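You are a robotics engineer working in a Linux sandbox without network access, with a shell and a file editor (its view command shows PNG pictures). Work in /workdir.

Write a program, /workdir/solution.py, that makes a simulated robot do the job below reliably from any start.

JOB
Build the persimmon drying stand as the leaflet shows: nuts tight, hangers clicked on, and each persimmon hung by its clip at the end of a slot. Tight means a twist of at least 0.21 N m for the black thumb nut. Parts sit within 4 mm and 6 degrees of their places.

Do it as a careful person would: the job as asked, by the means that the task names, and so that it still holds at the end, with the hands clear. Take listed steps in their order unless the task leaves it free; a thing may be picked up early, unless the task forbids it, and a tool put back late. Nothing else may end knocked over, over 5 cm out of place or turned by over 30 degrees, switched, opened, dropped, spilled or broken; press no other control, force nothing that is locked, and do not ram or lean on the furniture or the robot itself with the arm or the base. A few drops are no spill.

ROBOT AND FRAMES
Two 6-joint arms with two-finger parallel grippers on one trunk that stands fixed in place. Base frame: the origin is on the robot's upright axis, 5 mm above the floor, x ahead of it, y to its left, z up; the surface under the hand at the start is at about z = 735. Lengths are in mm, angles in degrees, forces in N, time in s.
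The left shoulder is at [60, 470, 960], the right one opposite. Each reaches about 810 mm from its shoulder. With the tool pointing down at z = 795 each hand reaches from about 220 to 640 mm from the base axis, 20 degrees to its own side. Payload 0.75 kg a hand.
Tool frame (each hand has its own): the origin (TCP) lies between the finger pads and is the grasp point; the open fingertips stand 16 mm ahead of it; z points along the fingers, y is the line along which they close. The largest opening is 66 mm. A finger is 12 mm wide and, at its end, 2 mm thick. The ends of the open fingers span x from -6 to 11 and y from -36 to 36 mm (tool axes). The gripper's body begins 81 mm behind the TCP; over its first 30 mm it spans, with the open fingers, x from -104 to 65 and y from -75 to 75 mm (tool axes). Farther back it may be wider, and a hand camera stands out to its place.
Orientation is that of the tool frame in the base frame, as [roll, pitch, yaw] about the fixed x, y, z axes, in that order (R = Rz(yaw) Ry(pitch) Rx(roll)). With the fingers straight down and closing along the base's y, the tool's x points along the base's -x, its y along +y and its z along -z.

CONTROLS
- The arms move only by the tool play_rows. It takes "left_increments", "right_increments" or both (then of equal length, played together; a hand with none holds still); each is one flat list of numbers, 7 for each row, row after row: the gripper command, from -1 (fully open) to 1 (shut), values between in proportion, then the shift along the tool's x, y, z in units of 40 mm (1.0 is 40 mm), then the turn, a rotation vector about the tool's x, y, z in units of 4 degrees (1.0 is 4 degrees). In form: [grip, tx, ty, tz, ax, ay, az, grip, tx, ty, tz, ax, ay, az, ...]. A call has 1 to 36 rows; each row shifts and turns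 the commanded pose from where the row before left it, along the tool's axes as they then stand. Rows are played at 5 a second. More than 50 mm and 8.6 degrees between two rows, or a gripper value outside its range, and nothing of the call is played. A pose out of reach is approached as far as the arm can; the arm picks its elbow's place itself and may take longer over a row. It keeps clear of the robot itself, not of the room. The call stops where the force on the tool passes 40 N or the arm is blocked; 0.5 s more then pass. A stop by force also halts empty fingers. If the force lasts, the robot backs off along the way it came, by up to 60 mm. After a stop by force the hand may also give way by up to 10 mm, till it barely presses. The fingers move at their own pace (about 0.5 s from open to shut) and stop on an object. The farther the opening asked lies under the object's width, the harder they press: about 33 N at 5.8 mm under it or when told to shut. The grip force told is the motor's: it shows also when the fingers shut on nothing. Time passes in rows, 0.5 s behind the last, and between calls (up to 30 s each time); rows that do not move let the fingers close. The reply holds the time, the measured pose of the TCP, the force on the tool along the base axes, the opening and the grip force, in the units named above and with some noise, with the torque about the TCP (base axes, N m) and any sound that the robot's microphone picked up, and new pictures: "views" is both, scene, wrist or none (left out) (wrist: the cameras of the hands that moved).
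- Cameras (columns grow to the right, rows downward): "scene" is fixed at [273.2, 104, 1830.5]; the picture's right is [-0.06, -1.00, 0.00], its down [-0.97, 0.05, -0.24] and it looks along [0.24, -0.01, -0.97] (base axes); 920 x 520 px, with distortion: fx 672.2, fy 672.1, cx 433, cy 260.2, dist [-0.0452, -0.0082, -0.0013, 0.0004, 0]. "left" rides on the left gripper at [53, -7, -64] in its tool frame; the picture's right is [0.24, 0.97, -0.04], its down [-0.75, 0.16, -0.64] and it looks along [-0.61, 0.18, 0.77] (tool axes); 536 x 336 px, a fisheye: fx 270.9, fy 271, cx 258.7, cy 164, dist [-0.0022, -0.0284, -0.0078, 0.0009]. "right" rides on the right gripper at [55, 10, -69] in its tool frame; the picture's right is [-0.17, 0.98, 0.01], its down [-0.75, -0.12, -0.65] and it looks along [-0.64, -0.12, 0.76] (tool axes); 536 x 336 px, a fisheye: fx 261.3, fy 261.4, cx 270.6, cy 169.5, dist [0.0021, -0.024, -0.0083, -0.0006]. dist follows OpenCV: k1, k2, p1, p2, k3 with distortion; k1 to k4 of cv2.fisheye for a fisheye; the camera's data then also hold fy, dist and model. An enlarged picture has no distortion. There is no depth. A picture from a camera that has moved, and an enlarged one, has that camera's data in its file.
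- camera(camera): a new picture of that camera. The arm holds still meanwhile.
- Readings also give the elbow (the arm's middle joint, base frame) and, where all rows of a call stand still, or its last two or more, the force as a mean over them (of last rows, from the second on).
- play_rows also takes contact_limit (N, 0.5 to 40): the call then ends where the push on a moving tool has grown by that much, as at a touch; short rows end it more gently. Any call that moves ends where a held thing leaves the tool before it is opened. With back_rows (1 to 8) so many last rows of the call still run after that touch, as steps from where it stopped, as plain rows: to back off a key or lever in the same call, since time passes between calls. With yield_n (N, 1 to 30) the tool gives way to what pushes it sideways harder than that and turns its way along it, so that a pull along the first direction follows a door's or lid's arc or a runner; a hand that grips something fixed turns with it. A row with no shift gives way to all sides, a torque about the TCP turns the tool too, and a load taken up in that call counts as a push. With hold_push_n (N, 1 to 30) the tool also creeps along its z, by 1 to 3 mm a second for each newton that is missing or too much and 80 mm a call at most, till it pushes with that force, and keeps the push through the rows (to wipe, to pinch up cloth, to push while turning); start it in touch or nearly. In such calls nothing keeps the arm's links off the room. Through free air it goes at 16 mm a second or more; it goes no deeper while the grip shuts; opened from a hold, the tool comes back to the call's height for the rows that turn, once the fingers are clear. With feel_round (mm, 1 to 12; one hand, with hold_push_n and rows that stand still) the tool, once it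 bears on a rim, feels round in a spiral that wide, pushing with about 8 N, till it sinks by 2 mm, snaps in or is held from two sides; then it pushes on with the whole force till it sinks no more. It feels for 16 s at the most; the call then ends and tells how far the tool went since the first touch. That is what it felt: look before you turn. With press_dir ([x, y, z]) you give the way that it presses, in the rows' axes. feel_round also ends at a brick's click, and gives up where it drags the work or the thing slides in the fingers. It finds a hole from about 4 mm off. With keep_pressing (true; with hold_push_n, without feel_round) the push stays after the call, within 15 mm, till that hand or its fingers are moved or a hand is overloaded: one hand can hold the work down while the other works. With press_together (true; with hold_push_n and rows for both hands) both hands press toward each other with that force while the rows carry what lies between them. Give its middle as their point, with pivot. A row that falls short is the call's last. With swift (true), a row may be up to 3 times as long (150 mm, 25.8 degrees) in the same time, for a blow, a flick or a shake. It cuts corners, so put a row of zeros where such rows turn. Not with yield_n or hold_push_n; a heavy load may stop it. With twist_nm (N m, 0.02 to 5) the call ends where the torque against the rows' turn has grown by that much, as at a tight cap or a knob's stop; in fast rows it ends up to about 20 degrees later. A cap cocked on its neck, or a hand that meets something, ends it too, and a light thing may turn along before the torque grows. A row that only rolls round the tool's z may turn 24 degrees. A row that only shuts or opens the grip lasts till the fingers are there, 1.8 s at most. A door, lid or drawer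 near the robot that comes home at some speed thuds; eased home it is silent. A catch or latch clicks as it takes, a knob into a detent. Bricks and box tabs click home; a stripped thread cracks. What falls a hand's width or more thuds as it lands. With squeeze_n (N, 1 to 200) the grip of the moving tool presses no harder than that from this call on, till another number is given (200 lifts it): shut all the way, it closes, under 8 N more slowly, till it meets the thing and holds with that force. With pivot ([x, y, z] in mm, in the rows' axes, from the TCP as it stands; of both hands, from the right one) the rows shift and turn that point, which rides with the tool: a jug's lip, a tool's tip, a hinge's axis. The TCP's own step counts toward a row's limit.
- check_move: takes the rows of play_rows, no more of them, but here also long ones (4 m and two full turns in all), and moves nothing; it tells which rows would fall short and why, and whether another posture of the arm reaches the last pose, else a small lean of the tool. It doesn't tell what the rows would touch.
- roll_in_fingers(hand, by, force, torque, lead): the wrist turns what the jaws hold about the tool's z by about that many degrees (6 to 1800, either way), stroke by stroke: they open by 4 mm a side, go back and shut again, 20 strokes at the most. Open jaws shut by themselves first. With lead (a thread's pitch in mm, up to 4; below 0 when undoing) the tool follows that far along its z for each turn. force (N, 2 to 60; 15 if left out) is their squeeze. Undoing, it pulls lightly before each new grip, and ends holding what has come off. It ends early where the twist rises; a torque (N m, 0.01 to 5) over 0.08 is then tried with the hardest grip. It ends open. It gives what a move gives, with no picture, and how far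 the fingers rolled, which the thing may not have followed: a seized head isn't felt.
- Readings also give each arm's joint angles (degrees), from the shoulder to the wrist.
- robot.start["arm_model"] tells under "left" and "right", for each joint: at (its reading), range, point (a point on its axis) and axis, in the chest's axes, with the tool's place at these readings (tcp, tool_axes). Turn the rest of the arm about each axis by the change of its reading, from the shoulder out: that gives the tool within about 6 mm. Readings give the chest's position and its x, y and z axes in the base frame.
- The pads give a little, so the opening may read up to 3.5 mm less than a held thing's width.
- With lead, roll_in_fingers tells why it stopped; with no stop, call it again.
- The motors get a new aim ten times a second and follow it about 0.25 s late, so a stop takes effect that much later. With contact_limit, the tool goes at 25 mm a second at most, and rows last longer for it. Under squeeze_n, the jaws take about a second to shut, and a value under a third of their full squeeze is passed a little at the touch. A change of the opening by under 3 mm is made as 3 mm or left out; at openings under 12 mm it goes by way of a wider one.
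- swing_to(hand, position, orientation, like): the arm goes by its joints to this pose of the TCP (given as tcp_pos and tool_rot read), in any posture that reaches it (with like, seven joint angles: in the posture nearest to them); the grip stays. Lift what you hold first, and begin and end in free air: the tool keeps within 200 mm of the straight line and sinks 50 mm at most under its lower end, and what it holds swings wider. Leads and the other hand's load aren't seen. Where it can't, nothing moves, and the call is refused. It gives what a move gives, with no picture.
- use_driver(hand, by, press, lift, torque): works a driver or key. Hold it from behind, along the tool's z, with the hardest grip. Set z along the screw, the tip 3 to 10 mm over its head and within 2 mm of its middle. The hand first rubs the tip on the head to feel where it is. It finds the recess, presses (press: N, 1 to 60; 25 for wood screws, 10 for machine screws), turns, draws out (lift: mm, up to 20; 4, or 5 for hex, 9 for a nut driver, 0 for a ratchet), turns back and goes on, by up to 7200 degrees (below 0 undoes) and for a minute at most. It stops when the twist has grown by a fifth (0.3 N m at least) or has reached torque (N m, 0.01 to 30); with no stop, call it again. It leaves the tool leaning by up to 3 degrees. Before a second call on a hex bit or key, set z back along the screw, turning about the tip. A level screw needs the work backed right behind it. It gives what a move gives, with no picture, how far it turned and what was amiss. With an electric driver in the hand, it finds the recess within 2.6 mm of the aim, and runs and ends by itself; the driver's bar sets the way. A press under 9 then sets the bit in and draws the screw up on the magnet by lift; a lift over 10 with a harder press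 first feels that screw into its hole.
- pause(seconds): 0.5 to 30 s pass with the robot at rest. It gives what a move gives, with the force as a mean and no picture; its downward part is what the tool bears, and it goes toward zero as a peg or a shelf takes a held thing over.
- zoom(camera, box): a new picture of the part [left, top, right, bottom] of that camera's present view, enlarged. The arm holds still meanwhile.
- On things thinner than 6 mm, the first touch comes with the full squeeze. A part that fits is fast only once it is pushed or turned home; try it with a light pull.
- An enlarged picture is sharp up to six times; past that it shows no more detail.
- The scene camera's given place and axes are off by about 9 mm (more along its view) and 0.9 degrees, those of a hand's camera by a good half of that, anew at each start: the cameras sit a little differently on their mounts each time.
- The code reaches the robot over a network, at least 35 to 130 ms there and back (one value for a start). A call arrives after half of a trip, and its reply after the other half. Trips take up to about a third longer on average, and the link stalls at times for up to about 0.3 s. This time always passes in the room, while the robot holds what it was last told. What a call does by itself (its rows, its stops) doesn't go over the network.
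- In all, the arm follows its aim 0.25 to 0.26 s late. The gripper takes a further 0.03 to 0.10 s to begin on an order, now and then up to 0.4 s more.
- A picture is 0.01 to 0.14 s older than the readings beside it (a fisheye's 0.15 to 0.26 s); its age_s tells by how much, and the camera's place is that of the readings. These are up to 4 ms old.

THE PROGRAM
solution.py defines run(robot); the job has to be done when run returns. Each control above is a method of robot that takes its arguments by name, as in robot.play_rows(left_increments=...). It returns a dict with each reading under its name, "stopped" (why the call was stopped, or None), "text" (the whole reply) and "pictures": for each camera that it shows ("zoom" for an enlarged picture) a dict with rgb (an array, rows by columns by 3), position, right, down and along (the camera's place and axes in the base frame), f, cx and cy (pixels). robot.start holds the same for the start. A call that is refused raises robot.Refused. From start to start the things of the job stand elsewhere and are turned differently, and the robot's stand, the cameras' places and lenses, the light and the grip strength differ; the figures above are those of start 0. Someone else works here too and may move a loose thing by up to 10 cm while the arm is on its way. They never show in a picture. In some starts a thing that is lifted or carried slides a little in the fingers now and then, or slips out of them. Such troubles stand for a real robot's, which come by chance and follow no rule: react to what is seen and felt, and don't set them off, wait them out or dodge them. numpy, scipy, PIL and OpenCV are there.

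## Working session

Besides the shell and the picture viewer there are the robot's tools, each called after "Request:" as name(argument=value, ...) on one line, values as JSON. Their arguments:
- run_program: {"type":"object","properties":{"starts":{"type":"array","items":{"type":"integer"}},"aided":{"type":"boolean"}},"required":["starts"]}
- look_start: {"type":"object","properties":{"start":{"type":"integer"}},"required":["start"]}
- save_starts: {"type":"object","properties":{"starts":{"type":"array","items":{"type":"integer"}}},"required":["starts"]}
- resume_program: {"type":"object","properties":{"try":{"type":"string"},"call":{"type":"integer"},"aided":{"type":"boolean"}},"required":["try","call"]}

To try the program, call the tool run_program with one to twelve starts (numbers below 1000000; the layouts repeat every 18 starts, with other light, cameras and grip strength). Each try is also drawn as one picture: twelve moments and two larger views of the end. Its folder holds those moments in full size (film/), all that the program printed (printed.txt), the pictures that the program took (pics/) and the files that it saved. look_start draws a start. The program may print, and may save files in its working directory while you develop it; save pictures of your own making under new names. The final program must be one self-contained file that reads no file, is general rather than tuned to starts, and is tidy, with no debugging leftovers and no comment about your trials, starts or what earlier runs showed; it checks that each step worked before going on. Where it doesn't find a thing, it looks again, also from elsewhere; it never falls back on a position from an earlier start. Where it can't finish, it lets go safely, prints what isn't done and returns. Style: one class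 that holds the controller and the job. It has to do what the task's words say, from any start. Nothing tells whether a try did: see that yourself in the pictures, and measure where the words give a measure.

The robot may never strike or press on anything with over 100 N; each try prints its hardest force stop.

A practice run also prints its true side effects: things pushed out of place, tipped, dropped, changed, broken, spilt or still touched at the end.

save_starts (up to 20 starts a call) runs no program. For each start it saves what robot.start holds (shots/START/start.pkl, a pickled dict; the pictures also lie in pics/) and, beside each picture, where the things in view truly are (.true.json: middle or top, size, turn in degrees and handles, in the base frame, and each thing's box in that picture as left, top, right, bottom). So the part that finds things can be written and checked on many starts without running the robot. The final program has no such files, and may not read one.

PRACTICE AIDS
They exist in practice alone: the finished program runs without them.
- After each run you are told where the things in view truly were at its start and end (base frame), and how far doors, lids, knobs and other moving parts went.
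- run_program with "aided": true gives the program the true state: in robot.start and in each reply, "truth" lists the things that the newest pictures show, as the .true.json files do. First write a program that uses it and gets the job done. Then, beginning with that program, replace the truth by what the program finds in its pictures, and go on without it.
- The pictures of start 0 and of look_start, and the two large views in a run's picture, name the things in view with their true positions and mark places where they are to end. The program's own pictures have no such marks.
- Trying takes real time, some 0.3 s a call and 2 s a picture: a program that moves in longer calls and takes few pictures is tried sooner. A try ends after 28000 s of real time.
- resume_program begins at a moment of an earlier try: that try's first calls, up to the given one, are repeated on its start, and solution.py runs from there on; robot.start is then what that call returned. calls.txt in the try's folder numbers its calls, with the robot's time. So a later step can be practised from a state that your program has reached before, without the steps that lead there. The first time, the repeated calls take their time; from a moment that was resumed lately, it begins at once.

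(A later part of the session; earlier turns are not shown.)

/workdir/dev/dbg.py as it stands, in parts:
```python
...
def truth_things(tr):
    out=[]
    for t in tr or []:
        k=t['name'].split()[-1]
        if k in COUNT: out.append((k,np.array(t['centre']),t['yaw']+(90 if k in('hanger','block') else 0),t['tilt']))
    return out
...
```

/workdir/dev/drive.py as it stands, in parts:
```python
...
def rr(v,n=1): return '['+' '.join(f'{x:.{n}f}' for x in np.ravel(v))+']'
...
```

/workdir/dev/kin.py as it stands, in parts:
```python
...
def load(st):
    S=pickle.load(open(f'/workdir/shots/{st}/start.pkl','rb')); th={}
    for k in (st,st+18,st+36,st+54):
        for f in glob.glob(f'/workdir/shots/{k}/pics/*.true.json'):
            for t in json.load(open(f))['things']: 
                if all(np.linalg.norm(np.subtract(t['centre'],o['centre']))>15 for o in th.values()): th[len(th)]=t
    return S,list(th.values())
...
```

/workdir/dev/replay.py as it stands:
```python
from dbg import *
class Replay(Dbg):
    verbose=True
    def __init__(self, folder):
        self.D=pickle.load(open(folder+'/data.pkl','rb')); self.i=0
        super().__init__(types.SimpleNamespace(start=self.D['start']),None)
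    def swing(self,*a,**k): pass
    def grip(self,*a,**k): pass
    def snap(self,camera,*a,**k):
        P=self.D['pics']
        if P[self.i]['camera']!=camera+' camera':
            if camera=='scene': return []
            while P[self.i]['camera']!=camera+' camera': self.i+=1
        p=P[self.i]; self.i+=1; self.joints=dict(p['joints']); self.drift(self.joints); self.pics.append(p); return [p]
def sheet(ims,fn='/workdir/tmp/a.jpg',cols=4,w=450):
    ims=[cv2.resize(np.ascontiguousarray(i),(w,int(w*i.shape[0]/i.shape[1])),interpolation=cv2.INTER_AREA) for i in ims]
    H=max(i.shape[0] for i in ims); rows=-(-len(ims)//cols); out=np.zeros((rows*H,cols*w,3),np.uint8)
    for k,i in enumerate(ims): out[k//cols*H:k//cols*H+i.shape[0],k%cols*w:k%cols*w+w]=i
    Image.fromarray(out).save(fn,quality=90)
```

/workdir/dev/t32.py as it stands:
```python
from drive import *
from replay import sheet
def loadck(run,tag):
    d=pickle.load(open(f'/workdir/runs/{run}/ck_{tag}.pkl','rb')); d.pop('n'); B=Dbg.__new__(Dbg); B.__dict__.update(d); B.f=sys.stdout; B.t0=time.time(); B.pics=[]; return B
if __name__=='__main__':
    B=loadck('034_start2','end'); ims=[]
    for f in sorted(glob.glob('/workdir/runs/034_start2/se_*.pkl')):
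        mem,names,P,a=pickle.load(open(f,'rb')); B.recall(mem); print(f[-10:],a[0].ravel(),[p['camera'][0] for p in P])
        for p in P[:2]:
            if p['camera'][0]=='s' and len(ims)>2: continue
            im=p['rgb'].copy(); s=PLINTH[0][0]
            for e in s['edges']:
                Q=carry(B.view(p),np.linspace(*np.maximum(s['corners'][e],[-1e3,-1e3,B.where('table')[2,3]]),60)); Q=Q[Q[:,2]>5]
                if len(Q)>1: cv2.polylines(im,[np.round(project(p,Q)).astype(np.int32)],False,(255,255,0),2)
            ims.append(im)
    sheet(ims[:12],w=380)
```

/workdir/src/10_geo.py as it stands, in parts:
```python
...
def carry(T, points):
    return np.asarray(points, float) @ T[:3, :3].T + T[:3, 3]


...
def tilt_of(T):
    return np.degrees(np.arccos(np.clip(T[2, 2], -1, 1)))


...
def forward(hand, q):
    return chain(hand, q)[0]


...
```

Request:
run_program(starts=[1,3,7,11,13,14,15,17], aided=true)

```text
start 1: the program ran to its end; ended at 1570 s after 1072 calls; force stops 0; side effects: none; picture: runs/038_start1/film.png
truly, at the start (base frame, mm): drying stand sole middle [597.0, 47.0, 752.0], turned -93.0 degrees; notched beam middle [392.0, 54.0, 750.0], turned -84.0 degrees; stand post middle [560.0, -195.0, 825.0], turned 85.0 degrees; stand post middle [626.0, -200.0, 825.0], turned 171.0 degrees; peeled persimmon middle [371.0, 282.0, 778.0], turned -107.0 degrees; peeled persimmon middle [532.0, 279.0, 778.0], turned -73.0 degrees; peeled persimmon middle [606.0, 302.0, 778.0], turned -103.0 degrees; peeled persimmon middle [408.0, 408.0, 778.0], turned -122.0 degrees; peeled persimmon middle [495.0, 400.0, 778.0], turned -104.0 degrees; peeled persimmon middle [659.0, 390.0, 778.0], turned -113.0 degrees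; black thumb nut middle [343.0, -75.0, 747.0], turned -73.0 degrees; black thumb nut middle [326.0, -169.0, 747.0], turned -64.0 degrees; green fruit hanger middle [378.0, -294.0, 756.0], turned 5.0 degrees; green fruit hanger middle [493.0, -296.0, 756.0], turned 6.0 degrees; green fruit hanger middle [698.0, -363.0, 756.0], turned 16.0 degrees; post block middle [593.0, -197.0, 752.0], turned -95.0 degrees
truly, at the end (base frame, mm): drying stand sole middle [357.0, 7.0, 752.0], turned -91.0 degrees; notched beam middle [357.0, 7.0, 885.0], turned -90.0 degrees; stand post middle [355.0, -132.0, 825.0], turned 179.0 degrees; stand post middle [358.0, 146.0, 825.0], turned 179.0 degrees; peeled persimmon middle [407.0, -68.0, 869.0], turned -50.0 degrees; peeled persimmon middle [407.0, 7.0, 869.0], turned -146.0 degrees; peeled persimmon middle [408.0, 80.0, 869.0], turned -127.0 degrees; peeled persimmon middle [305.0, -67.0, 869.0], turned -120.0 degrees; peeled persimmon middle [306.0, 7.0, 869.0], turned -123.0 degrees; peeled persimmon middle [307.0, 82.0, 869.0], turned -142.0 degrees; black thumb nut middle [355.0, -132.0, 905.0], turned 153.0 degrees; black thumb nut middle [358.0, 146.0, 905.0], turned -131.0 degrees; green fruit hanger middle [356.0, -68.0, 893.0], turned -91.0 degrees; green fruit hanger middle [357.0, 7.0, 893.0], turned -90.0 degrees; green fruit hanger middle [357.0, 81.0, 893.0], turned 89.0 degrees

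start 3: the program ran to its end; ended at 1658 s after 1128 calls; force stops 1, the hardest at 40 N; side effects: none; picture: runs/038_start3/film.png
truly, at the start (base frame, mm): drying stand sole middle [596.0, -65.0, 754.0], turned -108.0 degrees; notched beam middle [375.0, -30.0, 752.0], turned -121.0 degrees; stand post middle [494.0, -320.0, 822.0], turned 75.0 degrees; stand post middle [553.0, -336.0, 822.0], turned 161.0 degrees; peeled persimmon middle [373.0, 181.0, 778.0], turned -103.0 degrees; peeled persimmon middle [482.0, 175.0, 778.0], turned -71.0 degrees; peeled persimmon middle [671.0, 149.0, 778.0], turned -94.0 degrees; peeled persimmon middle [496.0, 302.0, 778.0], turned -142.0 degrees; peeled persimmon middle [576.0, 272.0, 778.0], turned -69.0 degrees; peeled persimmon middle [702.0, 250.0, 778.0], turned -95.0 degrees; black thumb nut middle [426.0, -266.0, 749.0], turned -99.0 degrees; black thumb nut middle [299.0, -298.0, 749.0], turned -129.0 degrees; green fruit hanger middle [370.0, -451.0, 757.0], turned 24.0 degrees; green fruit hanger middle [455.0, -444.0, 757.0], turned 6.0 degrees; green fruit hanger middle [572.0, -494.0, 757.0], turned 37.0 degrees; post block middle [524.0, -328.0, 754.0], turned -105.0 degrees
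truly, at the end (base frame, mm): drying stand sole middle [358.0, -4.0, 754.0], turned -91.0 degrees; notched beam middle [357.0, -4.0, 878.0], turned -91.0 degrees; stand post middle [355.0, -134.0, 822.0], turned 179.0 degrees; stand post middle [360.0, 125.0, 822.0], turned 179.0 degrees; peeled persimmon middle [405.0, -5.0, 863.0], turned -154.0 degrees; peeled persimmon middle [311.0, 67.0, 863.0], turned -88.0 degrees; peeled persimmon middle [403.0, -74.0, 863.0], turned -104.0 degrees; peeled persimmon middle [406.0, 65.0, 863.0], turned 157.0 degrees; peeled persimmon middle [309.0, -73.0, 863.0], turned -128.0 degrees; peeled persimmon middle [310.0, -4.0, 863.0], turned -99.0 degrees; black thumb nut middle [355.0, -134.0, 896.0], turned -32.0 degrees; black thumb nut middle [360.0, 125.0, 896.0], turned 95.0 degrees; green fruit hanger middle [356.0, -73.0, 885.0], turned -91.0 degrees; green fruit hanger middle [357.0, -4.0, 885.0], turned -91.0 degrees; green fruit hanger middle [359.0, 65.0, 885.0], turned 89.0 degrees

start 7: the simulator could not run this start; take another

start 11: the program ran to its end; ended at 1594 s after 1116 calls; force stops 0; side effects: none; picture: runs/038_start11/film.png
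truly, at the start (base frame, mm): drying stand sole middle [586.0, -63.0, 757.0], turned -99.0 degrees; notched beam middle [432.0, -67.0, 755.0], turned -109.0 degrees; stand post middle [514.0, -300.0, 833.0], turned 75.0 degrees; stand post middle [580.0, -318.0, 833.0], turned -19.0 degrees; peeled persimmon middle [468.0, 181.0, 784.0], turned -81.0 degrees; peeled persimmon middle [546.0, 175.0, 784.0], turned -113.0 degrees; peeled persimmon middle [645.0, 155.0, 784.0], turned -115.0 degrees; peeled persimmon middle [469.0, 267.0, 784.0], turned -80.0 degrees; peeled persimmon middle [569.0, 269.0, 784.0], turned -95.0 degrees; peeled persimmon middle [693.0, 280.0, 784.0], turned -84.0 degrees; black thumb nut middle [321.0, -179.0, 751.0], turned -103.0 degrees; black thumb nut middle [370.0, -271.0, 751.0], turned -93.0 degrees; green fruit hanger middle [401.0, -475.0, 761.0], turned 9.0 degrees; green fruit hanger middle [510.0, -457.0, 761.0], turned 11.0 degrees; green fruit hanger middle [597.0, -479.0, 761.0], turned 8.0 degrees; post block middle [547.0, -309.0, 757.0], turned -105.0 degrees
truly, at the end (base frame, mm): drying stand sole middle [357.0, -5.0, 757.0], turned -91.0 degrees; notched beam middle [356.0, -5.0, 896.0], turned -91.0 degrees; stand post middle [355.0, -151.0, 833.0], turned 179.0 degrees; stand post middle [358.0, 141.0, 833.0], turned -1.0 degrees; peeled persimmon middle [303.0, -83.0, 879.0], turned -83.0 degrees; peeled persimmon middle [410.0, 73.0, 879.0], turned -113.0 degrees; peeled persimmon middle [304.0, 72.0, 879.0], turned -126.0 degrees; peeled persimmon middle [408.0, -84.0, 879.0], turned -42.0 degrees; peeled persimmon middle [409.0, -5.0, 879.0], turned -141.0 degrees; peeled persimmon middle [303.0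, -5.0, 879.0], turned -160.0 degrees; black thumb nut middle [358.0, 141.0, 917.0], turned -142.0 degrees; black thumb nut middle [355.0, -151.0, 917.0], turned -52.0 degrees; green fruit hanger middle [355.0, -83.0, 904.0], turned -91.0 degrees; green fruit hanger middle [356.0, -5.0, 904.0], turned -91.0 degrees; green fruit hanger middle [357.0, 72.0, 904.0], turned 89.0 degrees

start 13: the program ran to its end; ended at 1600 s after 1122 calls; force stops 0; side effects: none; picture: runs/038_start13/film.png
truly, at the start (base frame, mm): drying stand sole middle [578.0, 43.0, 761.0], turned -76.0 degrees; notched beam middle [415.0, 16.0, 759.0], turned -86.0 degrees; stand post middle [539.0, -197.0, 833.0], turned 89.0 degrees; stand post middle [605.0, -197.0, 833.0], turned 89.0 degrees; peeled persimmon middle [349.0, 239.0, 787.0], turned -87.0 degrees; peeled persimmon middle [516.0, 293.0, 787.0], turned -92.0 degrees; peeled persimmon middle [662.0, 245.0, 787.0], turned -85.0 degrees; peeled persimmon middle [348.0, 315.0, 787.0], turned -124.0 degrees; peeled persimmon middle [478.0, 387.0, 787.0], turned -74.0 degrees; peeled persimmon middle [608.0, 373.0, 787.0], turned -53.0 degrees; black thumb nut middle [362.0, -185.0, 756.0], turned -119.0 degrees; black thumb nut middle [468.0, -199.0, 756.0], turned -93.0 degrees; green fruit hanger middle [348.0, -375.0, 764.0], turned -33.0 degrees; green fruit hanger middle [679.0, -362.0, 764.0], turned 17.0 degrees; green fruit hanger middle [478.0, -377.0, 764.0], turned -4.0 degrees; post block middle [572.0, -197.0, 761.0], turned -91.0 degrees
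truly, at the end (base frame, mm): drying stand sole middle [351.0, -3.0, 761.0], turned -90.0 degrees; notched beam middle [351.0, -3.0, 893.0], turned -90.0 degrees; stand post middle [350.0, -141.0, 833.0], turned 179.0 degrees; stand post middle [352.0, 136.0, 833.0], turned 179.0 degrees; peeled persimmon middle [301.0, -2.0, 877.0], turned -142.0 degrees; peeled persimmon middle [401.0, -77.0, 877.0], turned 180.0 degrees; peeled persimmon middle [402.0, 72.0, 877.0], turned -85.0 degrees; peeled persimmon middle [402.0, -3.0, 877.0], turned 162.0 degrees; peeled persimmon middle [301.0, -77.0, 877.0], turned -174.0 degrees; peeled persimmon middle [301.0, 72.0, 877.0], turned -102.0 degrees; black thumb nut middle [352.0, 136.0, 913.0], turned -69.0 degrees; black thumb nut middle [350.0, -141.0, 913.0], turned -18.0 degrees; green fruit hanger middle [351.0, -77.0, 901.0], turned -90.0 degrees; green fruit hanger middle [352.0, 71.0, 901.0], turned 90.0 degrees; green fruit hanger middle [351.0, -3.0, 901.0], turned -90.0 degrees

start 14: the program ran to its end; ended at 1772 s after 1156 calls; force stops 1, the hardest at 40 N; side effects: none; picture: runs/038_start14/film.png
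truly, at the start (base frame, mm): drying stand sole middle [529.0, 162.0, 757.0], turned -80.0 degrees; notched beam middle [401.0, 111.0, 755.0], turned -76.0 degrees; stand post middle [546.0, -66.0, 830.0], turned 101.0 degrees; stand post middle [611.0, -53.0, 830.0], turned 101.0 degrees; peeled persimmon middle [336.0, 349.0, 783.0], turned -76.0 degrees; peeled persimmon middle [421.0, 370.0, 783.0], turned -81.0 degrees; peeled persimmon middle [559.0, 394.0, 783.0], turned -83.0 degrees; peeled persimmon middle [250.0, 386.0, 783.0], turned -77.0 degrees; peeled persimmon middle [391.0, 460.0, 783.0], turned -85.0 degrees; peeled persimmon middle [637.0, 482.0, 783.0], turned -84.0 degrees; black thumb nut middle [455.0, -112.0, 752.0], turned -28.0 degrees; black thumb nut middle [352.0, -115.0, 752.0], turned -59.0 degrees; green fruit hanger middle [452.0, -284.0, 760.0], turned -26.0 degrees; green fruit hanger middle [572.0, -229.0, 760.0], turned 20.0 degrees; green fruit hanger middle [643.0, -248.0, 760.0], turned 28.0 degrees; post block middle [579.0, -60.0, 757.0], turned -79.0 degrees
truly, at the end (base frame, mm): drying stand sole middle [351.0, 4.0, 757.0], turned -90.0 degrees; notched beam middle [351.0, 3.0, 890.0], turned -91.0 degrees; stand post middle [350.0, -136.0, 830.0], turned 90.0 degrees; stand post middle [352.0, 143.0, 830.0], turned 179.0 degrees; peeled persimmon middle [299.0, -70.0, 874.0], turned -164.0 degrees; peeled persimmon middle [300.0, 4.0, 874.0], turned -116.0 degrees; peeled persimmon middle [401.0, 3.0, 874.0], turned -152.0 degrees; peeled persimmon middle [401.0, -72.0, 874.0], turned 131.0 degrees; peeled persimmon middle [402.0, 77.0, 874.0], turned 175.0 degrees; peeled persimmon middle [301.0, 79.0,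 874.0], turned -146.0 degrees; black thumb nut middle [352.0, 144.0, 910.0], turned -147.0 degrees; black thumb nut middle [350.0, -136.0, 910.0], turned -134.0 degrees; green fruit hanger middle [350.0, -71.0, 898.0], turned -90.0 degrees; green fruit hanger middle [351.0, 3.0, 898.0], turned 89.0 degrees; green fruit hanger middle [351.0, 78.0, 898.0], turned 89.0 degrees

start 15: the program ran to its end; ended at 1173 s after 839 calls; force stops 0; side effects: none; picture: runs/038_start15/film.png
truly, at the start (base frame, mm): drying stand sole middle [591.0, 102.0, 746.0], turned -95.0 degrees; notched beam middle [446.0, 111.0, 744.0], turned -84.0 degrees; stand post middle [543.0, -181.0, 811.0], turned 87.0 degrees; stand post middle [602.0, -184.0, 811.0], turned 87.0 degrees; peeled persimmon middle [319.0, 213.0, 769.0], turned -79.0 degrees; peeled persimmon middle [528.0, 311.0, 769.0], turned -97.0 degrees; peeled persimmon middle [599.0, 300.0, 769.0], turned -102.0 degrees; peeled persimmon middle [306.0, 367.0, 769.0], turned -103.0 degrees; peeled persimmon middle [508.0, 388.0, 769.0], turned -89.0 degrees; peeled persimmon middle [612.0, 443.0, 769.0], turned -104.0 degrees; black thumb nut middle [373.0, -106.0, 741.0], turned -58.0 degrees; black thumb nut middle [433.0, -122.0, 741.0], turned -66.0 degrees; green fruit hanger middle [475.0, -366.0, 749.0], turned -14.0 degrees; green fruit hanger middle [584.0, -354.0, 749.0], turned 32.0 degrees; green fruit hanger middle [737.0, -210.0, 749.0], turned 19.0 degrees; post block middle [572.0, -183.0, 746.0], turned -93.0 degrees
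truly, at the end (base frame, mm): drying stand sole middle [333.0, 8.0, 746.0], turned -102.0 degrees; notched beam middle [333.0, 8.0, 865.0], turned -103.0 degrees; stand post middle [306.0, -114.0, 811.0], turned 78.0 degrees; stand post middle [360.0, 130.0, 811.0], turned 167.0 degrees; peeled persimmon middle [283.0, 263.0, 769.0], turned -42.0 degrees; peeled persimmon middle [429.0, 502.0, 769.0], turned -144.0 degrees; peeled persimmon middle [599.0, 300.0, 769.0], turned -102.0 degrees; peeled persimmon middle [306.0, 367.0, 769.0], turned -103.0 degrees; peeled persimmon middle [508.0, 388.0, 769.0], turned -89.0 degrees; peeled persimmon middle [612.0, 443.0, 769.0], turned -104.0 degrees; black thumb nut middle [360.0, 130.0, 883.0], turned 106.0 degrees; black thumb nut middle [306.0, -114.0, 883.0], turned -93.0 degrees; green fruit hanger middle [318.0, -57.0, 872.0], turned 77.0 degrees; green fruit hanger middle [333.0, 8.0, 872.0], turned 77.0 degrees; green fruit hanger middle [737.0, -210.0, 749.0], turned 19.0 degrees

start 17: the program ran to its end; ended at 1918 s after 1228 calls; force stops 0; side effects: none; picture: runs/038_start17/film.png
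truly, at the start (base frame, mm): drying stand sole middle [596.0, 95.0, 746.0], turned -83.0 degrees; notched beam middle [456.0, 32.0, 744.0], turned -84.0 degrees; stand post middle [578.0, -150.0, 821.0], turned 91.0 degrees; stand post middle [645.0, -155.0, 821.0], turned -3.0 degrees; peeled persimmon middle [343.0, 255.0, 773.0], turned -107.0 degrees; peeled persimmon middle [479.0, 320.0, 773.0], turned -92.0 degrees; peeled persimmon middle [617.0, 329.0, 773.0], turned -122.0 degrees; peeled persimmon middle [386.0, 367.0, 773.0], turned -110.0 degrees; peeled persimmon middle [494.0, 452.0, 773.0], turned -90.0 degrees; peeled persimmon middle [595.0, 420.0, 773.0], turned -101.0 degrees; black thumb nut middle [338.0, -48.0, 741.0], turned -75.0 degrees; black thumb nut middle [398.0, -97.0, 741.0], turned -62.0 degrees; green fruit hanger middle [477.0, -343.0, 750.0], turned 2.0 degrees; green fruit hanger middle [562.0, -294.0, 750.0], turned -15.0 degrees; green fruit hanger middle [689.0, -282.0, 750.0], turned -7.0 degrees; post block middle [612.0, -152.0, 746.0], turned -93.0 degrees
truly, at the end (base frame, mm): drying stand sole middle [356.0, 11.0, 746.0], turned -90.0 degrees; notched beam middle [355.0, 11.0, 882.0], turned -90.0 degrees; stand post middle [357.0, -131.0, 821.0], turned 90.0 degrees; stand post middle [356.0, 153.0, 821.0], turned 89.0 degrees; peeled persimmon middle [304.0, 10.0, 865.0], turned -3.0 degrees; peeled persimmon middle [407.0, -65.0, 865.0], turned -128.0 degrees; peeled persimmon middle [407.0, 87.0, 865.0], turned -144.0 degrees; peeled persimmon middle [407.0, 11.0, 865.0], turned -127.0 degrees; peeled persimmon middle [304.0, -65.0, 865.0], turned -106.0 degrees; peeled persimmon middle [304.0, 87.0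, 865.0], turned -153.0 degrees; black thumb nut middle [356.0, 153.0, 902.0], turned 14.0 degrees; black thumb nut middle [357.0, -131.0, 902.0], turned 136.0 degrees; green fruit hanger middle [356.0, -65.0, 890.0], turned -90.0 degrees; green fruit hanger middle [355.0, 11.0, 890.0], turned 90.0 degrees; green fruit hanger middle [355.0, 87.0, 890.0], turned 90.0 degrees
```

```bash
cd /workdir; tools/sum 038; tail -3 runs/038_start7/log.txt | cut -c1-200; grep -h CPU runs/038*/log.txt
```

```text
== 038_start1 last: CK persimmon_1_-1  [1615  1570]
== 038_start11 last: CK persimmon_1_-1  [1652  1594]
== 038_start13 last: CK persimmon_1_-1  [1688  1600]
259 TROUBLE the sole or the beam did not follow the fingers
308 TROUBLE the nut 1 has not stayed where it was put
333 FOUND nut 1 [259.4 -287.6 745.5] 0.01 [0.4 4.4 -2.3 -8.3 0.0]
== 038_start14 last: CK persimmon_1_-1  [1802  1772]
355 TROUBLE the sole or the beam did not follow the fingers
437 TROUBLE the sole or the beam did not follow the fingers
519 TROUBLE  row 3 (left hand): the force on the tool passed its limit at 40 N (the readings are from after the stop)
547 FOUND sole [361.3 76.2 742.2] 0.03 [-0.7 -0.8 -1.4 0.5 0.0]
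== 038_start15 last: CK hanger_0  [1207  1173]
709 TROUBLE  row 8 (right hand): the held thing left the tool
1135 TROUBLE the hanger 2 cannot be moved
1152 TROUBLE the hanger 2 cannot be moved
1156 TROUBLE the hanger 2 cannot be moved
1161 TROUBLE the hanger 2 cannot be moved
1165 TROUBLE the hanger 2 cannot be moved
1169 TROUBLE the hanger 2 cannot be moved
1173 TROUBLE the hanger 2 cannot be moved
1173 ENDED too many troubles
== 038_start17 last: CK persimmon_1_-1  [1904  1918]
146 TROUBLE the nut 2 is not where it was
172 FOUND nut 2 [381.8 -40.3 732.2] 0.0 [1.8 -2.3 -0.3 1.0 0.0]
279 TROUBLE  row 14 (left hand): the held thing left the tool
298 FOUND persimmon 6 [445.0 410.7 738.5] 29.98 [3.9 -3.2 -0.8 0.0 1.0]
437 TROUBLE the sole or the beam did not follow the fingers
1526 TROUBLE  row 29 (left hand): the held thing left the tool
1552 FOUND persimmon 5 [495.1 27.8 732.1] 0.01 [2.1 -2.2 -0.8 0.0 0.0]
== 038_start3 last: CK persimmon_1_-1  [1740  1658]
274 TROUBLE the sole or the beam did not follow the fingers
1017 TROUBLE  row 1 (right hand): the force on the tool passed its limit at 40 N (the readings are from after the stop)
1030 LOAD hanger 3 True [0.0 10.4 0.0] tilt 10.86 [2.7 1.4 -0.5 -0.4 -0.1]
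1268 TROUBLE  row 6 (left hand): the held thing left the tool
1292 FOUND persimmon 6 [357.3 286.7 741.4] 0.02 [4.2 0.7 0.1 0.0 0.0]
[1615  1570] CPU 187 MB 325
[1652  1594] CPU 193 MB 329
[1688  1600] CPU 218 MB 330
[1802  1772] CPU 287 MB 324
[1207  1173] CPU 133 MB 340
[1904  1918] CPU 274 MB 328
[1740  1658] CPU 233 MB 330tail: cannot open 'runs/038_start7/log.txt' for reading: No such file or directory
```

```bash
cd /workdir && ls runs/038_start15 | grep -v -E "pkl$"; grep -n -B14 -A8 "TROUBLE the arm" runs/038_start15/log.txt | cut -c1-260; echo; grep -A16 "TOW left" runs/038_start14/log.txt | grep -v -E "CK|refreshed" | cut -c14-120
```

```text
calls.txt
film
film.png
lags.txt
log.txt
pics
printed.txt
solution.py
121-[ 640   638] CONFIRM ('beam',) [-0.2 0.2 0.4] [-0.1 -0.0 -0.2]
122-[ 640   638] CK beam 387
123-[ 640   638] GRASP nut 2 right lean 0 w 26.22 [379 -263 733]
124-nut 2@113r:0.81 nut 2@113r:0.00 [ 646   650] look nut 2 d[-0.3 -0.4 0.1]0.1 e[1.0 1.2 -0.3 0.3 0.3]
125-[ 650   658] settle 7 [1.9 0.4 -6.1] [-0.1 0.7 0.0] 0.52
126-nut 2@114r:0.82 nut 2@114r:0.00 [ 655   662] look nut 2 d[-0.2 0.2 -0.5]0.2 e[1.5 2.1 -1.0 1.4 0.2]
127-nut 2@115r:0.84 nut 2@115r:0.00 post 2@115r:0.00 post 2@115r:0.00 beam@115r:0.89 [ 667   676] look nut 2 d[0.1 0.0 0.0]0.4 e[0.6 1.6 -0.3 1.5 0.5] beam d[-0.0 -0.0 -0.0]0.1 e[1.0 1.2 -0.7 0.5 0.2]
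128-nut 2@116r,117l:0.91 post 2@116r,117l:0.76 post 2@116r,117l:0.00 beam@116r,117l:0.88 [ 672   678] look nut 2 d[-0.0 -0.0 0.1]0.2 e[1.0 2.1 -1.1 1.4 0.3] post 2 d[-0.0 0.0 0.1]0.1 e[0.6 1.6 -0.5 -0.2 0.2] beam d[0.6 0.0 -0.2]0.1 e[0.7 1.5 -0.9 0.5 0.2]
129-[ 675   682] creep 5 [0.2 -0.5 0.6] 0.87
130-[ 679   685] push 3 1.01 [0.2 0.7 -1.0]
131-h=6.02 h=5.09 [ 698   695] CK nut_-1 425
132-[ 708   702] look nut 2 d[-0.1 -0.0 0.2]0.8 e[4.4 1.2 -1.2 1.1 -1.5] post 2 d[-0.1 -0.0 0.0]0.1 e[0.5 2.3 -0.4 0.7 -2.8]
133-h=5.30 [ 712   705] settle 3 [-27.2 5.0 7.3 -28.9 3.8 7.8] [0.6 -0.4 0.2 0.6 -0.4 0.1] 1.26
134-[ 716   709] REPLY {'stopped': 'stopped in row 8 (right hand): the held thing left the tool; the commanded pose is now the measured one', 'stopped in row 8 (right hand)': 'the held thing left the tool; the commanded pose is now the measured one'}
135:[ 716   709] TROUBLE the arm was stopped: stopped in row 8 (right hand): the held thing left the tool; the commanded pose is now the measured one
136-[ 716   709] CK trouble436 436
137-[ 735   724] refreshed
138-h=4.76 [ 748   748] settle 3 [-0.3 5.5 4.0 -3.0 4.3 3.7] [-0.1 -0.6 0.3 0.0 -0.5 0.2] 0.31
139-h=3.95 [ 763   763] settle 3 [-0.6 0.2 -1.0 -1.7 -0.8 -1.2] [0.0 0.3 0.1 0.1 0.4 0.0] 0.58
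140-h=2.91 [ 780   783] settle 8 [0.1 -1.0 -1.9 0.2 -0.9 -2.2] [0.2 -0.4 -0.9 0.2 -0.4 -0.9] 0.41
141-h=1.93 [ 792   797] settle 2 [-0.8 -4.1 -1.9 1.3 -2.1 -1.9] [-0.7 0.1 -0.1 -0.5 0.3 -0.2] 0.74
142-h=0.80 [ 823   824] settle 4 [-0.5 1.5 0.3 0.4 2.3 0.1] [0.4 0.6 0.3 0.3 0.5 0.2] 0.38
143-h=0.13 [ 857   852] CK twist_-1 558

TOW left 5.94 top 769.0
TOW right 46.02 top 769.0
    l [498.0 298.2 757.3] lag [-0.26 -2.13 0.31 -0.53 0.29 0.11] F [12 -3 -3] o 0.0 
    r [558.1 25.9 766.3] lag [0.47 -1.10 0.25 0.66 0.95 -0.16] F [11 13 3] o 0.0 
    l [483.7 295.8 759.8] lag [-0.36 -1.87 0.52 -0.50 -0.11 0.39] F [12 -3 0] o 0.0 
    r [542.2 20.0 767.4] lag [1.04 -0.90 0.65 0.45 0.48 -0.19] F [12 10 2] o 0.0 
    l [469.8 296.4 761.4] lag [-0.50 -1.73 0.78 -0.41 -0.25 -0.01] F [12 -3 -1] o 0.0 
    r [524.2 17.5 769.2] lag [1.45 -0.53 0.21 0.66 1.21 -0.16] F [14 9 5] o 0.0 
    l [469.5 296.6 761.1] lag [-0.01 0.02 -0.11 0.01 0.09 0.08] F [-4 2 4] o 0.0 
    r [523.7 17.7 769.4] lag [-0.08 0.02 0.02 0.11 -0.16 -0.15] F [1 3 5] o 0.0 
    l [469.8 295.9 832.1] lag [-0.09 -2.42 -0.69 -0.19 0.28 0.09] F [-1 0 -5] o 0.0 
    r [523.0 17.2 843.9] lag [0.20 -2.90 -1.32 0.22 0.34 -0.54] F [0 1 -5] o 0.0 
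69s:0.88 beam@67l,68r,69s:0.93 [ 426   355] look sole d[2.5 -0.4 -0.2]0.0 e[-1.5 -0.4 -1.2 0.0 0.0] beam d[
TROUBLE the sole or the beam did not follow the fingers
79s:0.80 sole@77l,78r,79s:0.00 [ 469   400] look sole d[0.1 0.1 -0.0]0.1 e[-1.3 -0.3 -1.2 0.0 0.1]

TOW left 6.13 top 769.22
TOW right 32.97 top 769.22
    l [470.0 293.8 757.9] lag [-0.38 -1.73 0.27 -0.66 0.04 0.26] F [12 -3 -1] o 0.0 
    r [530.3 21.9 761.6] lag [0.35 -1.59 1.26 -0.17 0.46 0.94] F [14 15 2] o 0.0 
    l [457.7 290.6 759.0] lag [-0.32 -1.67 0.64 -0.63 -0.11 0.44] F [13 -2 0] o 0.0 
    r [515.7 16.9 762.3] lag [0.73 -1.67 1.13 0.65 0.37 -0.24] F [15 13 3] o 0.0 
    l [445.5 290.7 759.3] lag [-0.41 -1.55 0.59 -0.38 0.07 0.34] F [12 -4 2] o 0.0 
    r [497.9 15.5 764.7] lag [0.82 -1.32 0.56 0.76 0.52 0.09] F [15 13 2] o 0.0 
    l [429.4 290.5 760.3] lag [-0.58 -1.48 0.82 -0.26 -0.29 -0.03] F [11 -2 2] o 0.0 
    r [476.4 14.0 768.1] lag [1.04 -1.23 0.52 0.81 0.77 0.21] F [12 7 4] o 0.0 
    l [408.7 285.4 761.1] lag [-0.70 -1.11 0.46 -0.50 0.03 0.07] F [12 -2 3] o 0.0 
    r [446.7 7.5 768.7] lag [1.15 -1.61 0.94 0.53 0.45 0.47] F [12 10 3] o 0.0 
    l [408.3 285.3 760.9] lag [0.05 0.01 -0.08 -0.02 0.07 -0.14] F [-3 2 4] o 0.0 
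    r [446.2 7.7 768.8] lag [-0.05 0.02 -0.01 -0.01 -0.05 0.28] F [-8 -10 6] o 0.0 
    l [407.5 284.4 829.5] lag [0.02 -2.23 -0.67 -0.19 0.21 0.10] F [-2 1 -6] o 0.0 
    r [445.7 7.8 840.0] lag [0.18 -2.97 -0.92 0.03 0.30 0.19] F [-0 -1 -5] o 0.0 
82s:0.78 sole@80l,81r,82s:0.00 beam@80l,81r,82s:0.85 beam@80l,81r,82s:0.00 [ 512   437] look sole d[5.8 -1.

TOW left 5.96 top 769.09
TOW right 14.24 top 769.09
    l [409.4 282.4 757.8] lag [-0.49 -1.80 0.31 -0.29 -0.23 0.13] F [6 -1 -2] o 0.0 
    r [455.3 6.9 757.6] lag [0.05 -2.22 0.09 0.04 0.12 0.26] F [14 17 -1] o 0.0 
    l [403.3 279.9 758.0] lag [-0.40 -1.79 0.50 -0.46 -0.20 0.15] F [10 -3 -0] o 0.0 
    r [448.8 3.2 758.4] lag [0.60 -2.22 0.30 -0.07 0.30 0.34] F [9 9 -2] o 0.0 
    l [397.0 279.3 758.8] lag [-0.31 -1.47 0.16 -0.44 0.28 0.12] F [11 -3 -0] o 0.0 
    r [439.1 1.3 759.6] lag [0.71 -2.13 0.44 0.20 -0.02 0.21] F [11 9 2] o 0.0 
    l [390.1 279.1 759.6] lag [-0.48 -1.56 0.59 -0.53 -0.22 0.37] F [11 -3 0] o 0.0 
    r [427.0 -0.8 761.6] lag [0.86 -1.72 -0.01 0.47 0.69 0.24] F [14 12 0] o 0.0 
    l [379.9 274.2 760.1] lag [-0.77 -1.36 0.40 -0.33 -0.10 -0.23] F [10 -1 3] o 0.0 
    r [408.9 -5.8 764.0] lag [0.82 -1.65 0.43 0.35 0.56 0.23] F [12 10 2] o 0.0 
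    l [370.9 259.7 762.0] lag [-1.12 0.81 -0.50 -0.73 0.10 -0.68] F [-4 11 17] o 0.0 
    r [389.0 -21.6 766.6] lag [0.57 -1.17 0.18 0.36 1.00 0.30] F [13 15 3] o 0.0 
    l [362.8 235.9 760.7] lag [-1.48 0.67 -0.72 -1.07 -0.05 -0.55] F [-2 10 8] o 0.0 
    r [368.0 -46.8 764.1] lag [-0.26 -1.34 0.23 -0.16 1.05 0.37] F [8 13 -1] o 0.0 
REPLY {'stopped': 'stopped in row 3 (left hand): the force on the tool passed its limit at 40 N (the readin

TOW left 6.22 top 768.95
TOW right 6.26 top 768.95
    l [358.2 214.8 755.5] lag [-0.19 -0.16 -0.01 -0.41 -0.27 0.11] F [1 -1 3] o 0.0 
    r [361.4 -66.5 757.3] lag [-0.15 -2.24 0.24 -0.16 0.18 0.01] F [11 16 -3] o 0.0 
    l [357.1 206.5 757.0] lag [-0.75 -0.09 -0.75 0.17 0.00 -0.18] F [-6 9 6] o 0.0 
    r [359.7 -73.0 757.8] lag [-0.59 -2.34 0.59 -0.04 -0.05 -0.01] F [8 14 -1] o 0.0 
    l [356.1 199.5 757.5] lag [-0.79 0.13 -1.03 0.04 0.23 0.02] F [-4 8 6] o 0.0 
    r [358.1 -80.2 758.5] lag [-0.58 -2.30 0.73 -0.27 -0.20 -0.11] F [8 15 -1] o 0.0 
    l [355.5 187.8 757.6] lag [-0.72 -0.02 -0.71 -0.03 0.13 0.19] F [-5 9 5] o 0.0 
    r [356.4 -91.7 758.6] lag [-0.62 -1.96 0.17 0.01 0.26 -0.02] F [7 16 -2] o 0.0 
    l [353.5 175.6 758.1] lag [-0.68 0.13 -0.90 -0.32 0.13 0.32] F [-7 11 8] o 0.0 
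    r [354.2 -104.0 759.0] lag [-0.50 -1.91 0.27 -0.41 0.27 0.10] F [7 13 -1] o 0.0 
    l [352.4 162.3 758.8] lag [-0.85 0.09 -0.65 -0.02 -0.16 -0.08] F [-6 10 6] o 0.0 
    r [352.0 -117.2 759.0] lag [-0.60 -1.79 0.17 -0.16 0.40 -0.04] F [7 13 -1] o 0.0 
    l [351.3 151.3 758.6] lag [-0.70 0.15 -0.79 -0.36 0.20 0.40] F [-6 12 10] o 0.0 
    r [350.5 -128.2 758.7] lag [-0.50 -1.93 0.43 -0.26 0.02 0.07] F [8 13 -0] o 0.0 
    l [349.5 144.6 759.0] lag [-0.77 0.20 -0.83 -0.28 -0.11 0.29] F [-5 11 5] o 0.0 
```

```bash
cd /workdir/dev && ls ../shots | tr '\n' ' '; ls ../shots/15 ../shots/15/pics; grep -h -A3 "CK nut_" ../runs/038*/log.txt | grep settle | sed 's/.*settle/settle/' | cut -c1-50 | awk '{printf "%s ",$5}'; cat > t61.py <<'EOF'
from t32 import *
import json
for s in range(18):
    try: tr=json.load(open(sorted(glob.glob(f'/workdir/shots/{s}/pics/*scene*.true.json'))[0]))
    except Exception as e: print(s,e); continue
    th=truth_things(tr if isinstance(tr,list) else tr['things']); out=[]
    for kind in('hanger','persimmon','post','nut'):
        d=[(min(np.linalg.norm((c-SHOULDER[h])[:2]) for h in SIDE),c,y) for k,c,y,t in th if k==kind]
        out.append(f"{kind}{len(d)} {min(x[0] for x in d):.0f}..{max(x[0] for x in d):.0f}")
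    print(s,*out)
EOF
python t61.py
```

```text
0 1 10 11 12 13 14 15 16 17 18 19 2 20 21 3 32 33 36 4 5 50 51 6 68 7 8 9 ../shots/15:
pics
start.pkl

../shots/15/pics:
000_left.json
000_left.png
000_left.true.json
000_right.json
000_right.png
000_right.true.json
000_scene.json
000_scene.png
000_scene.true.json
6.3 -0.2 -1.2 6.2 0.1 -1.5 7.2 -1.3 -0.7 4.7 -0.8 -1.4 5.4 -0.8 0.5 5.6 0.6 0.1 3.6 -1.4 -1.2 0.4 1.2 -2.4 7.3 5.2 -1.5 -3.1 6.5 -0.9 -0.2 4.1 -1.2 -0.6 2.5 -0.5 -1.6 5.5 -3.4 0.7 0 hanger3 374..622 persimmon6 301..551 post2 584..647 nut2 493..506
1 hanger3 363..647 persimmon6 353..604 post2 571..627 nut2 402..486
2 hanger3 431..634 persimmon6 232..595 post2 635..695 nut2 534..590
3 hanger3 311..513 persimmon6 426..690 post2 459..511 nut2 294..419
4 hanger3 512..701 persimmon6 328..573 post2 644..704 nut2 397..517
5 hanger3 362..608 persimmon6 340..628 post2 502..563 nut2 379..455
6 hanger3 397..632 persimmon6 363..635 post2 514..572 nut2 443..492
7 hanger3 399..628 persimmon6 341..638 post2 504..558 nut2 362..416
8 hanger3 433..664 persimmon6 359..597 post2 541..599 nut2 412..500
9 hanger3 474..685 persimmon6 357..568 post2 570..623 nut2 415..439
10 hanger3 377..644 persimmon6 363..544 post2 640..702 nut2 442..446
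11 hanger3 341..537 persimmon6 457..664 post2 485..542 nut2 368..391
12 hanger3 390..561 persimmon6 307..609 post2 571..613 nut2 479..527
13 hanger3 303..628 persimmon6 327..643 post2 551..610 nut2 415..490
14 hanger3 434..624 persimmon6 208..577 post2 632..691 nut2 460..533
15 hanger3 428..725 persimmon6 267..565 post2 563..613 nut2 480..510
16 hanger3 366..536 persimmon6 398..644 post2 527..586 nut2 429..434
17 hanger3 436..656 persimmon6 342..575 post2 609..664 nut2 503..505
```

```bash
cd /workdir && grep -B9 -A12 "TROUBLE the arm was stopped: stopped in row 1 " runs/038_start3/log.txt | sed 's/[a-z]* *[0-9]*@[0-9lrs,]*:0.00 //g' | cut -c1-230; python - <<'EOF'
import numpy as np
L=np.loadtxt('/workdir/runs/038_start3/lags.txt'); F=np.linalg.norm(L[:,13:16],axis=1)
np.set_printoptions(linewidth=200,suppress=True)
i=np.flatnonzero(F>22); print(i,F[i].round(0))
EOF
```

```text
[1047   952] GRASP hanger 3 right lean 15 w 24.96 [371 -450 742]
hanger 3@154r:0.85 [1056   967] look hanger 3 d[0.1 0.0 -0.0]0.0 e[1.1 0.7 0.4 -0.4 0.1]
[1057   971] settle 2 [-2.2 -0.8 -5.9] [-0.0 0.7 0.2] 0.34
hanger 3@155r:0.68 [1061   976] look hanger 3 d[-1.2 0.0 1.2]1.3 e[1.2 0.8 -1.3 -1.0 1.1]
hanger 3@156r:0.65 beam@156r:0.81 [1073   990] look hanger 3 d[-0.2 -0.1 0.2]0.2 e[2.9 0.4 -1.8 -0.2 -0.5] beam d[0.0 0.0 -0.0]0.0 e[3.3 0.0 0.4 -0.4 -0.7]
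hanger 3@157r,158l:0.84 beam@157r,158l:0.86 [1076   992] look hanger 3 d[0.6 0.1 -0.7]0.8 e[3.2 0.0 -0.1 -0.2 -0.1] beam d[-0.0 -0.0 -0.0]0.0 e[3.3 0.6 0.3 -0.3 -0.7]
hanger 3@159r,160l:0.82 beam@159r,160l:0.87 [1078   992] look hanger 3 d[0.1 0.0 0.0]0.2 e[3.3 -0.2 -0.2 -0.2 0.1] beam d[-0.0 -0.0 0.0]0.0 e[3.3 0.7 0.3 -0.2 -0.7]
[1081   998] creep 5 [-0.2 -0.6 0.1 -0.2 -0.6 0.1] 0.2
[1112  1017] REPLY {'stopped': 'stopped in row 1 (right hand): the force on the tool passed its limit at 40 N (the readings are from after the stop); the commanded pose is now the measured one', 'stopped in row 1 (right hand)': 't
[1112  1017] TROUBLE the arm was stopped: stopped in row 1 (right hand): the force on the tool passed its limit at 40 N (the readings are from after the stop); the commanded pose is now the measured one
[1112  1017] CK trouble676 676
[1127  1030] LOAD hanger 3 True [0.0 10.4 0.0] tilt 10.86 [2.7 1.4 -0.5 -0.4 -0.1]
[1138  1036] refreshed
hanger 3@171r:0.77 beam@171r:0.82 [1147  1046] look hanger 3 d[0.0 0.0 0.1]0.3 e[3.0 0.8 -1.7 -0.2 -0.6] beam d[-0.0 0.0 -0.0]0.0 e[3.8 0.3 -0.4 -0.3 0.4]
hanger 3@172r,173l:0.82 beam@172r,173l:0.83 [1150  1048] look hanger 3 d[-0.0 0.1 -0.5]0.4 e[2.8 0.7 -0.9 -0.3 -0.3] beam d[0.0 -0.0 -0.0]0.0 e[3.9 0.2 -0.4 -0.3 0.4]
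hanger 3@174r,175l:0.77 beam@174r,175l:0.88 [1152  1048] look hanger 3 d[0.1 0.0 -0.1]0.1 e[2.9 0.8 -0.8 -0.3 -0.4] beam d[-0.0 -0.0 0.0]0.0 e[4.0 0.1 -0.4 -0.3 0.4]
[1155  1052] creep 4 [-0.2 0.2 -0.6 -0.2 0.2 -0.5] 0.23
[1167  1060] REPLY {'heard': 'snap'}
[1169  1061] push 11 -0.12 [-0.3 -0.4 0.0]
hanger 3@176l,177r,178s:0.82 beam@176l,177r,178s:0.82 [1175  1065] look hanger 3 d[-0.1 0.2 0.4]0.4 e[2.7 0.5 -0.2 -0.3 -0.3] beam d[-0.0 -0.0 0.0]0.0 e[3.1 0.2 -0.4 -0.2 -0.6]
[1175  1065] CONFIRM ('hanger', -1) [0.1 0.4 0.4] [-0.2 -0.2 -0.1]
[1175  1065] CK hanger_-1 722
[515 516 517 518] [25. 27. 27. 34.]
```

```bash
cd /workdir/dev && cat > lg.py <<'EOF'
"""lg.py run from to: rows of lags.txt with the pad's place"""
from t32 import *
L=np.loadtxt(f'/workdir/runs/{sys.argv[1]}/lags.txt')
for i in range(int(sys.argv[2]),int(sys.argv[3])):
    r=L[i]; h='left' if r[0]>0 else 'right'; T=forward(h,r[1:7]); print(i,h[0],rr(carry(T,PAD)),f'{180-tilt_of(T):.1f}',rr(r[7:13]),rr(r[13:16],0))
EOF
python lg.py 038_start3 500 519
```

```text
500 r [355.8 -72.9 917.0] 17.8 [0.2 -0.3 -0.5 -0.2 -0.0 0.0] [-5 -6 -1]
501 r [355.0 -72.1 916.4] 17.7 [0.1 -0.4 -0.3 0.2 -0.0 -0.3] [-2 -2 1]
502 r [355.0 -71.9 913.7] 17.6 [-0.1 -0.4 0.3 0.3 -0.6 -0.1] [0 -1 3]
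503 r [355.5 -71.8 910.9] 17.6 [-0.1 -0.4 0.5 0.3 -0.8 -0.2] [2 0 3]
504 r [355.4 -72.4 907.3] 17.5 [-0.1 -0.3 0.3 0.5 -0.7 -0.3] [2 1 4]
505 r [355.6 -72.1 903.5] 17.5 [-0.1 -0.3 0.5 0.5 -0.8 -0.4] [-0 1 3]
506 r [356.3 -71.6 901.9] 17.8 [-0.1 -0.1 0.6 0.3 -0.8 -0.1] [2 1 9]
507 r [356.7 -71.6 901.9] 17.9 [0.0 -0.2 0.5 0.2 -0.6 0.0] [1 2 8]
508 r [356.9 -71.6 901.8] 18.1 [0.1 0.2 0.5 -0.1 -0.2 0.0] [3 1 9]
509 r [356.5 -71.9 901.5] 18.1 [0.1 0.6 0.5 -0.1 -0.0 -0.3] [-0 -1 10]
510 r [356.7 -71.9 900.9] 18.3 [0.1 0.9 0.6 -0.5 0.3 0.0] [5 4 16]
511 r [356.6 -72.3 900.4] 18.2 [0.1 1.0 0.6 -0.3 0.2 -0.3] [1 0 15]
512 r [356.3 -73.1 898.6] 18.0 [0.1 1.2 0.7 -0.3 0.2 -0.2] [-2 -2 12]
513 r [356.3 -73.2 898.3] 17.9 [0.1 1.3 1.0 -0.2 -0.2 -0.4] [-2 -3 16]
514 r [356.4 -73.2 898.2] 18.0 [0.2 1.6 1.1 -0.4 0.1 -0.3] [3 1 20]
515 r [356.6 -73.5 897.9] 18.0 [0.2 2.0 1.2 -0.4 0.2 -0.3] [5 4 24]
516 r [356.9 -73.5 897.5] 18.1 [0.2 2.4 1.3 -0.5 0.5 -0.2] [3 2 27]
517 r [356.8 -73.5 897.4] 18.0 [0.1 2.7 1.6 -0.5 0.5 -0.5] [4 4 26]
518 r [356.5 -73.5 897.4] 18.1 [0.1 3.0 1.7 -0.7 0.7 -0.3] [6 4 33]
```

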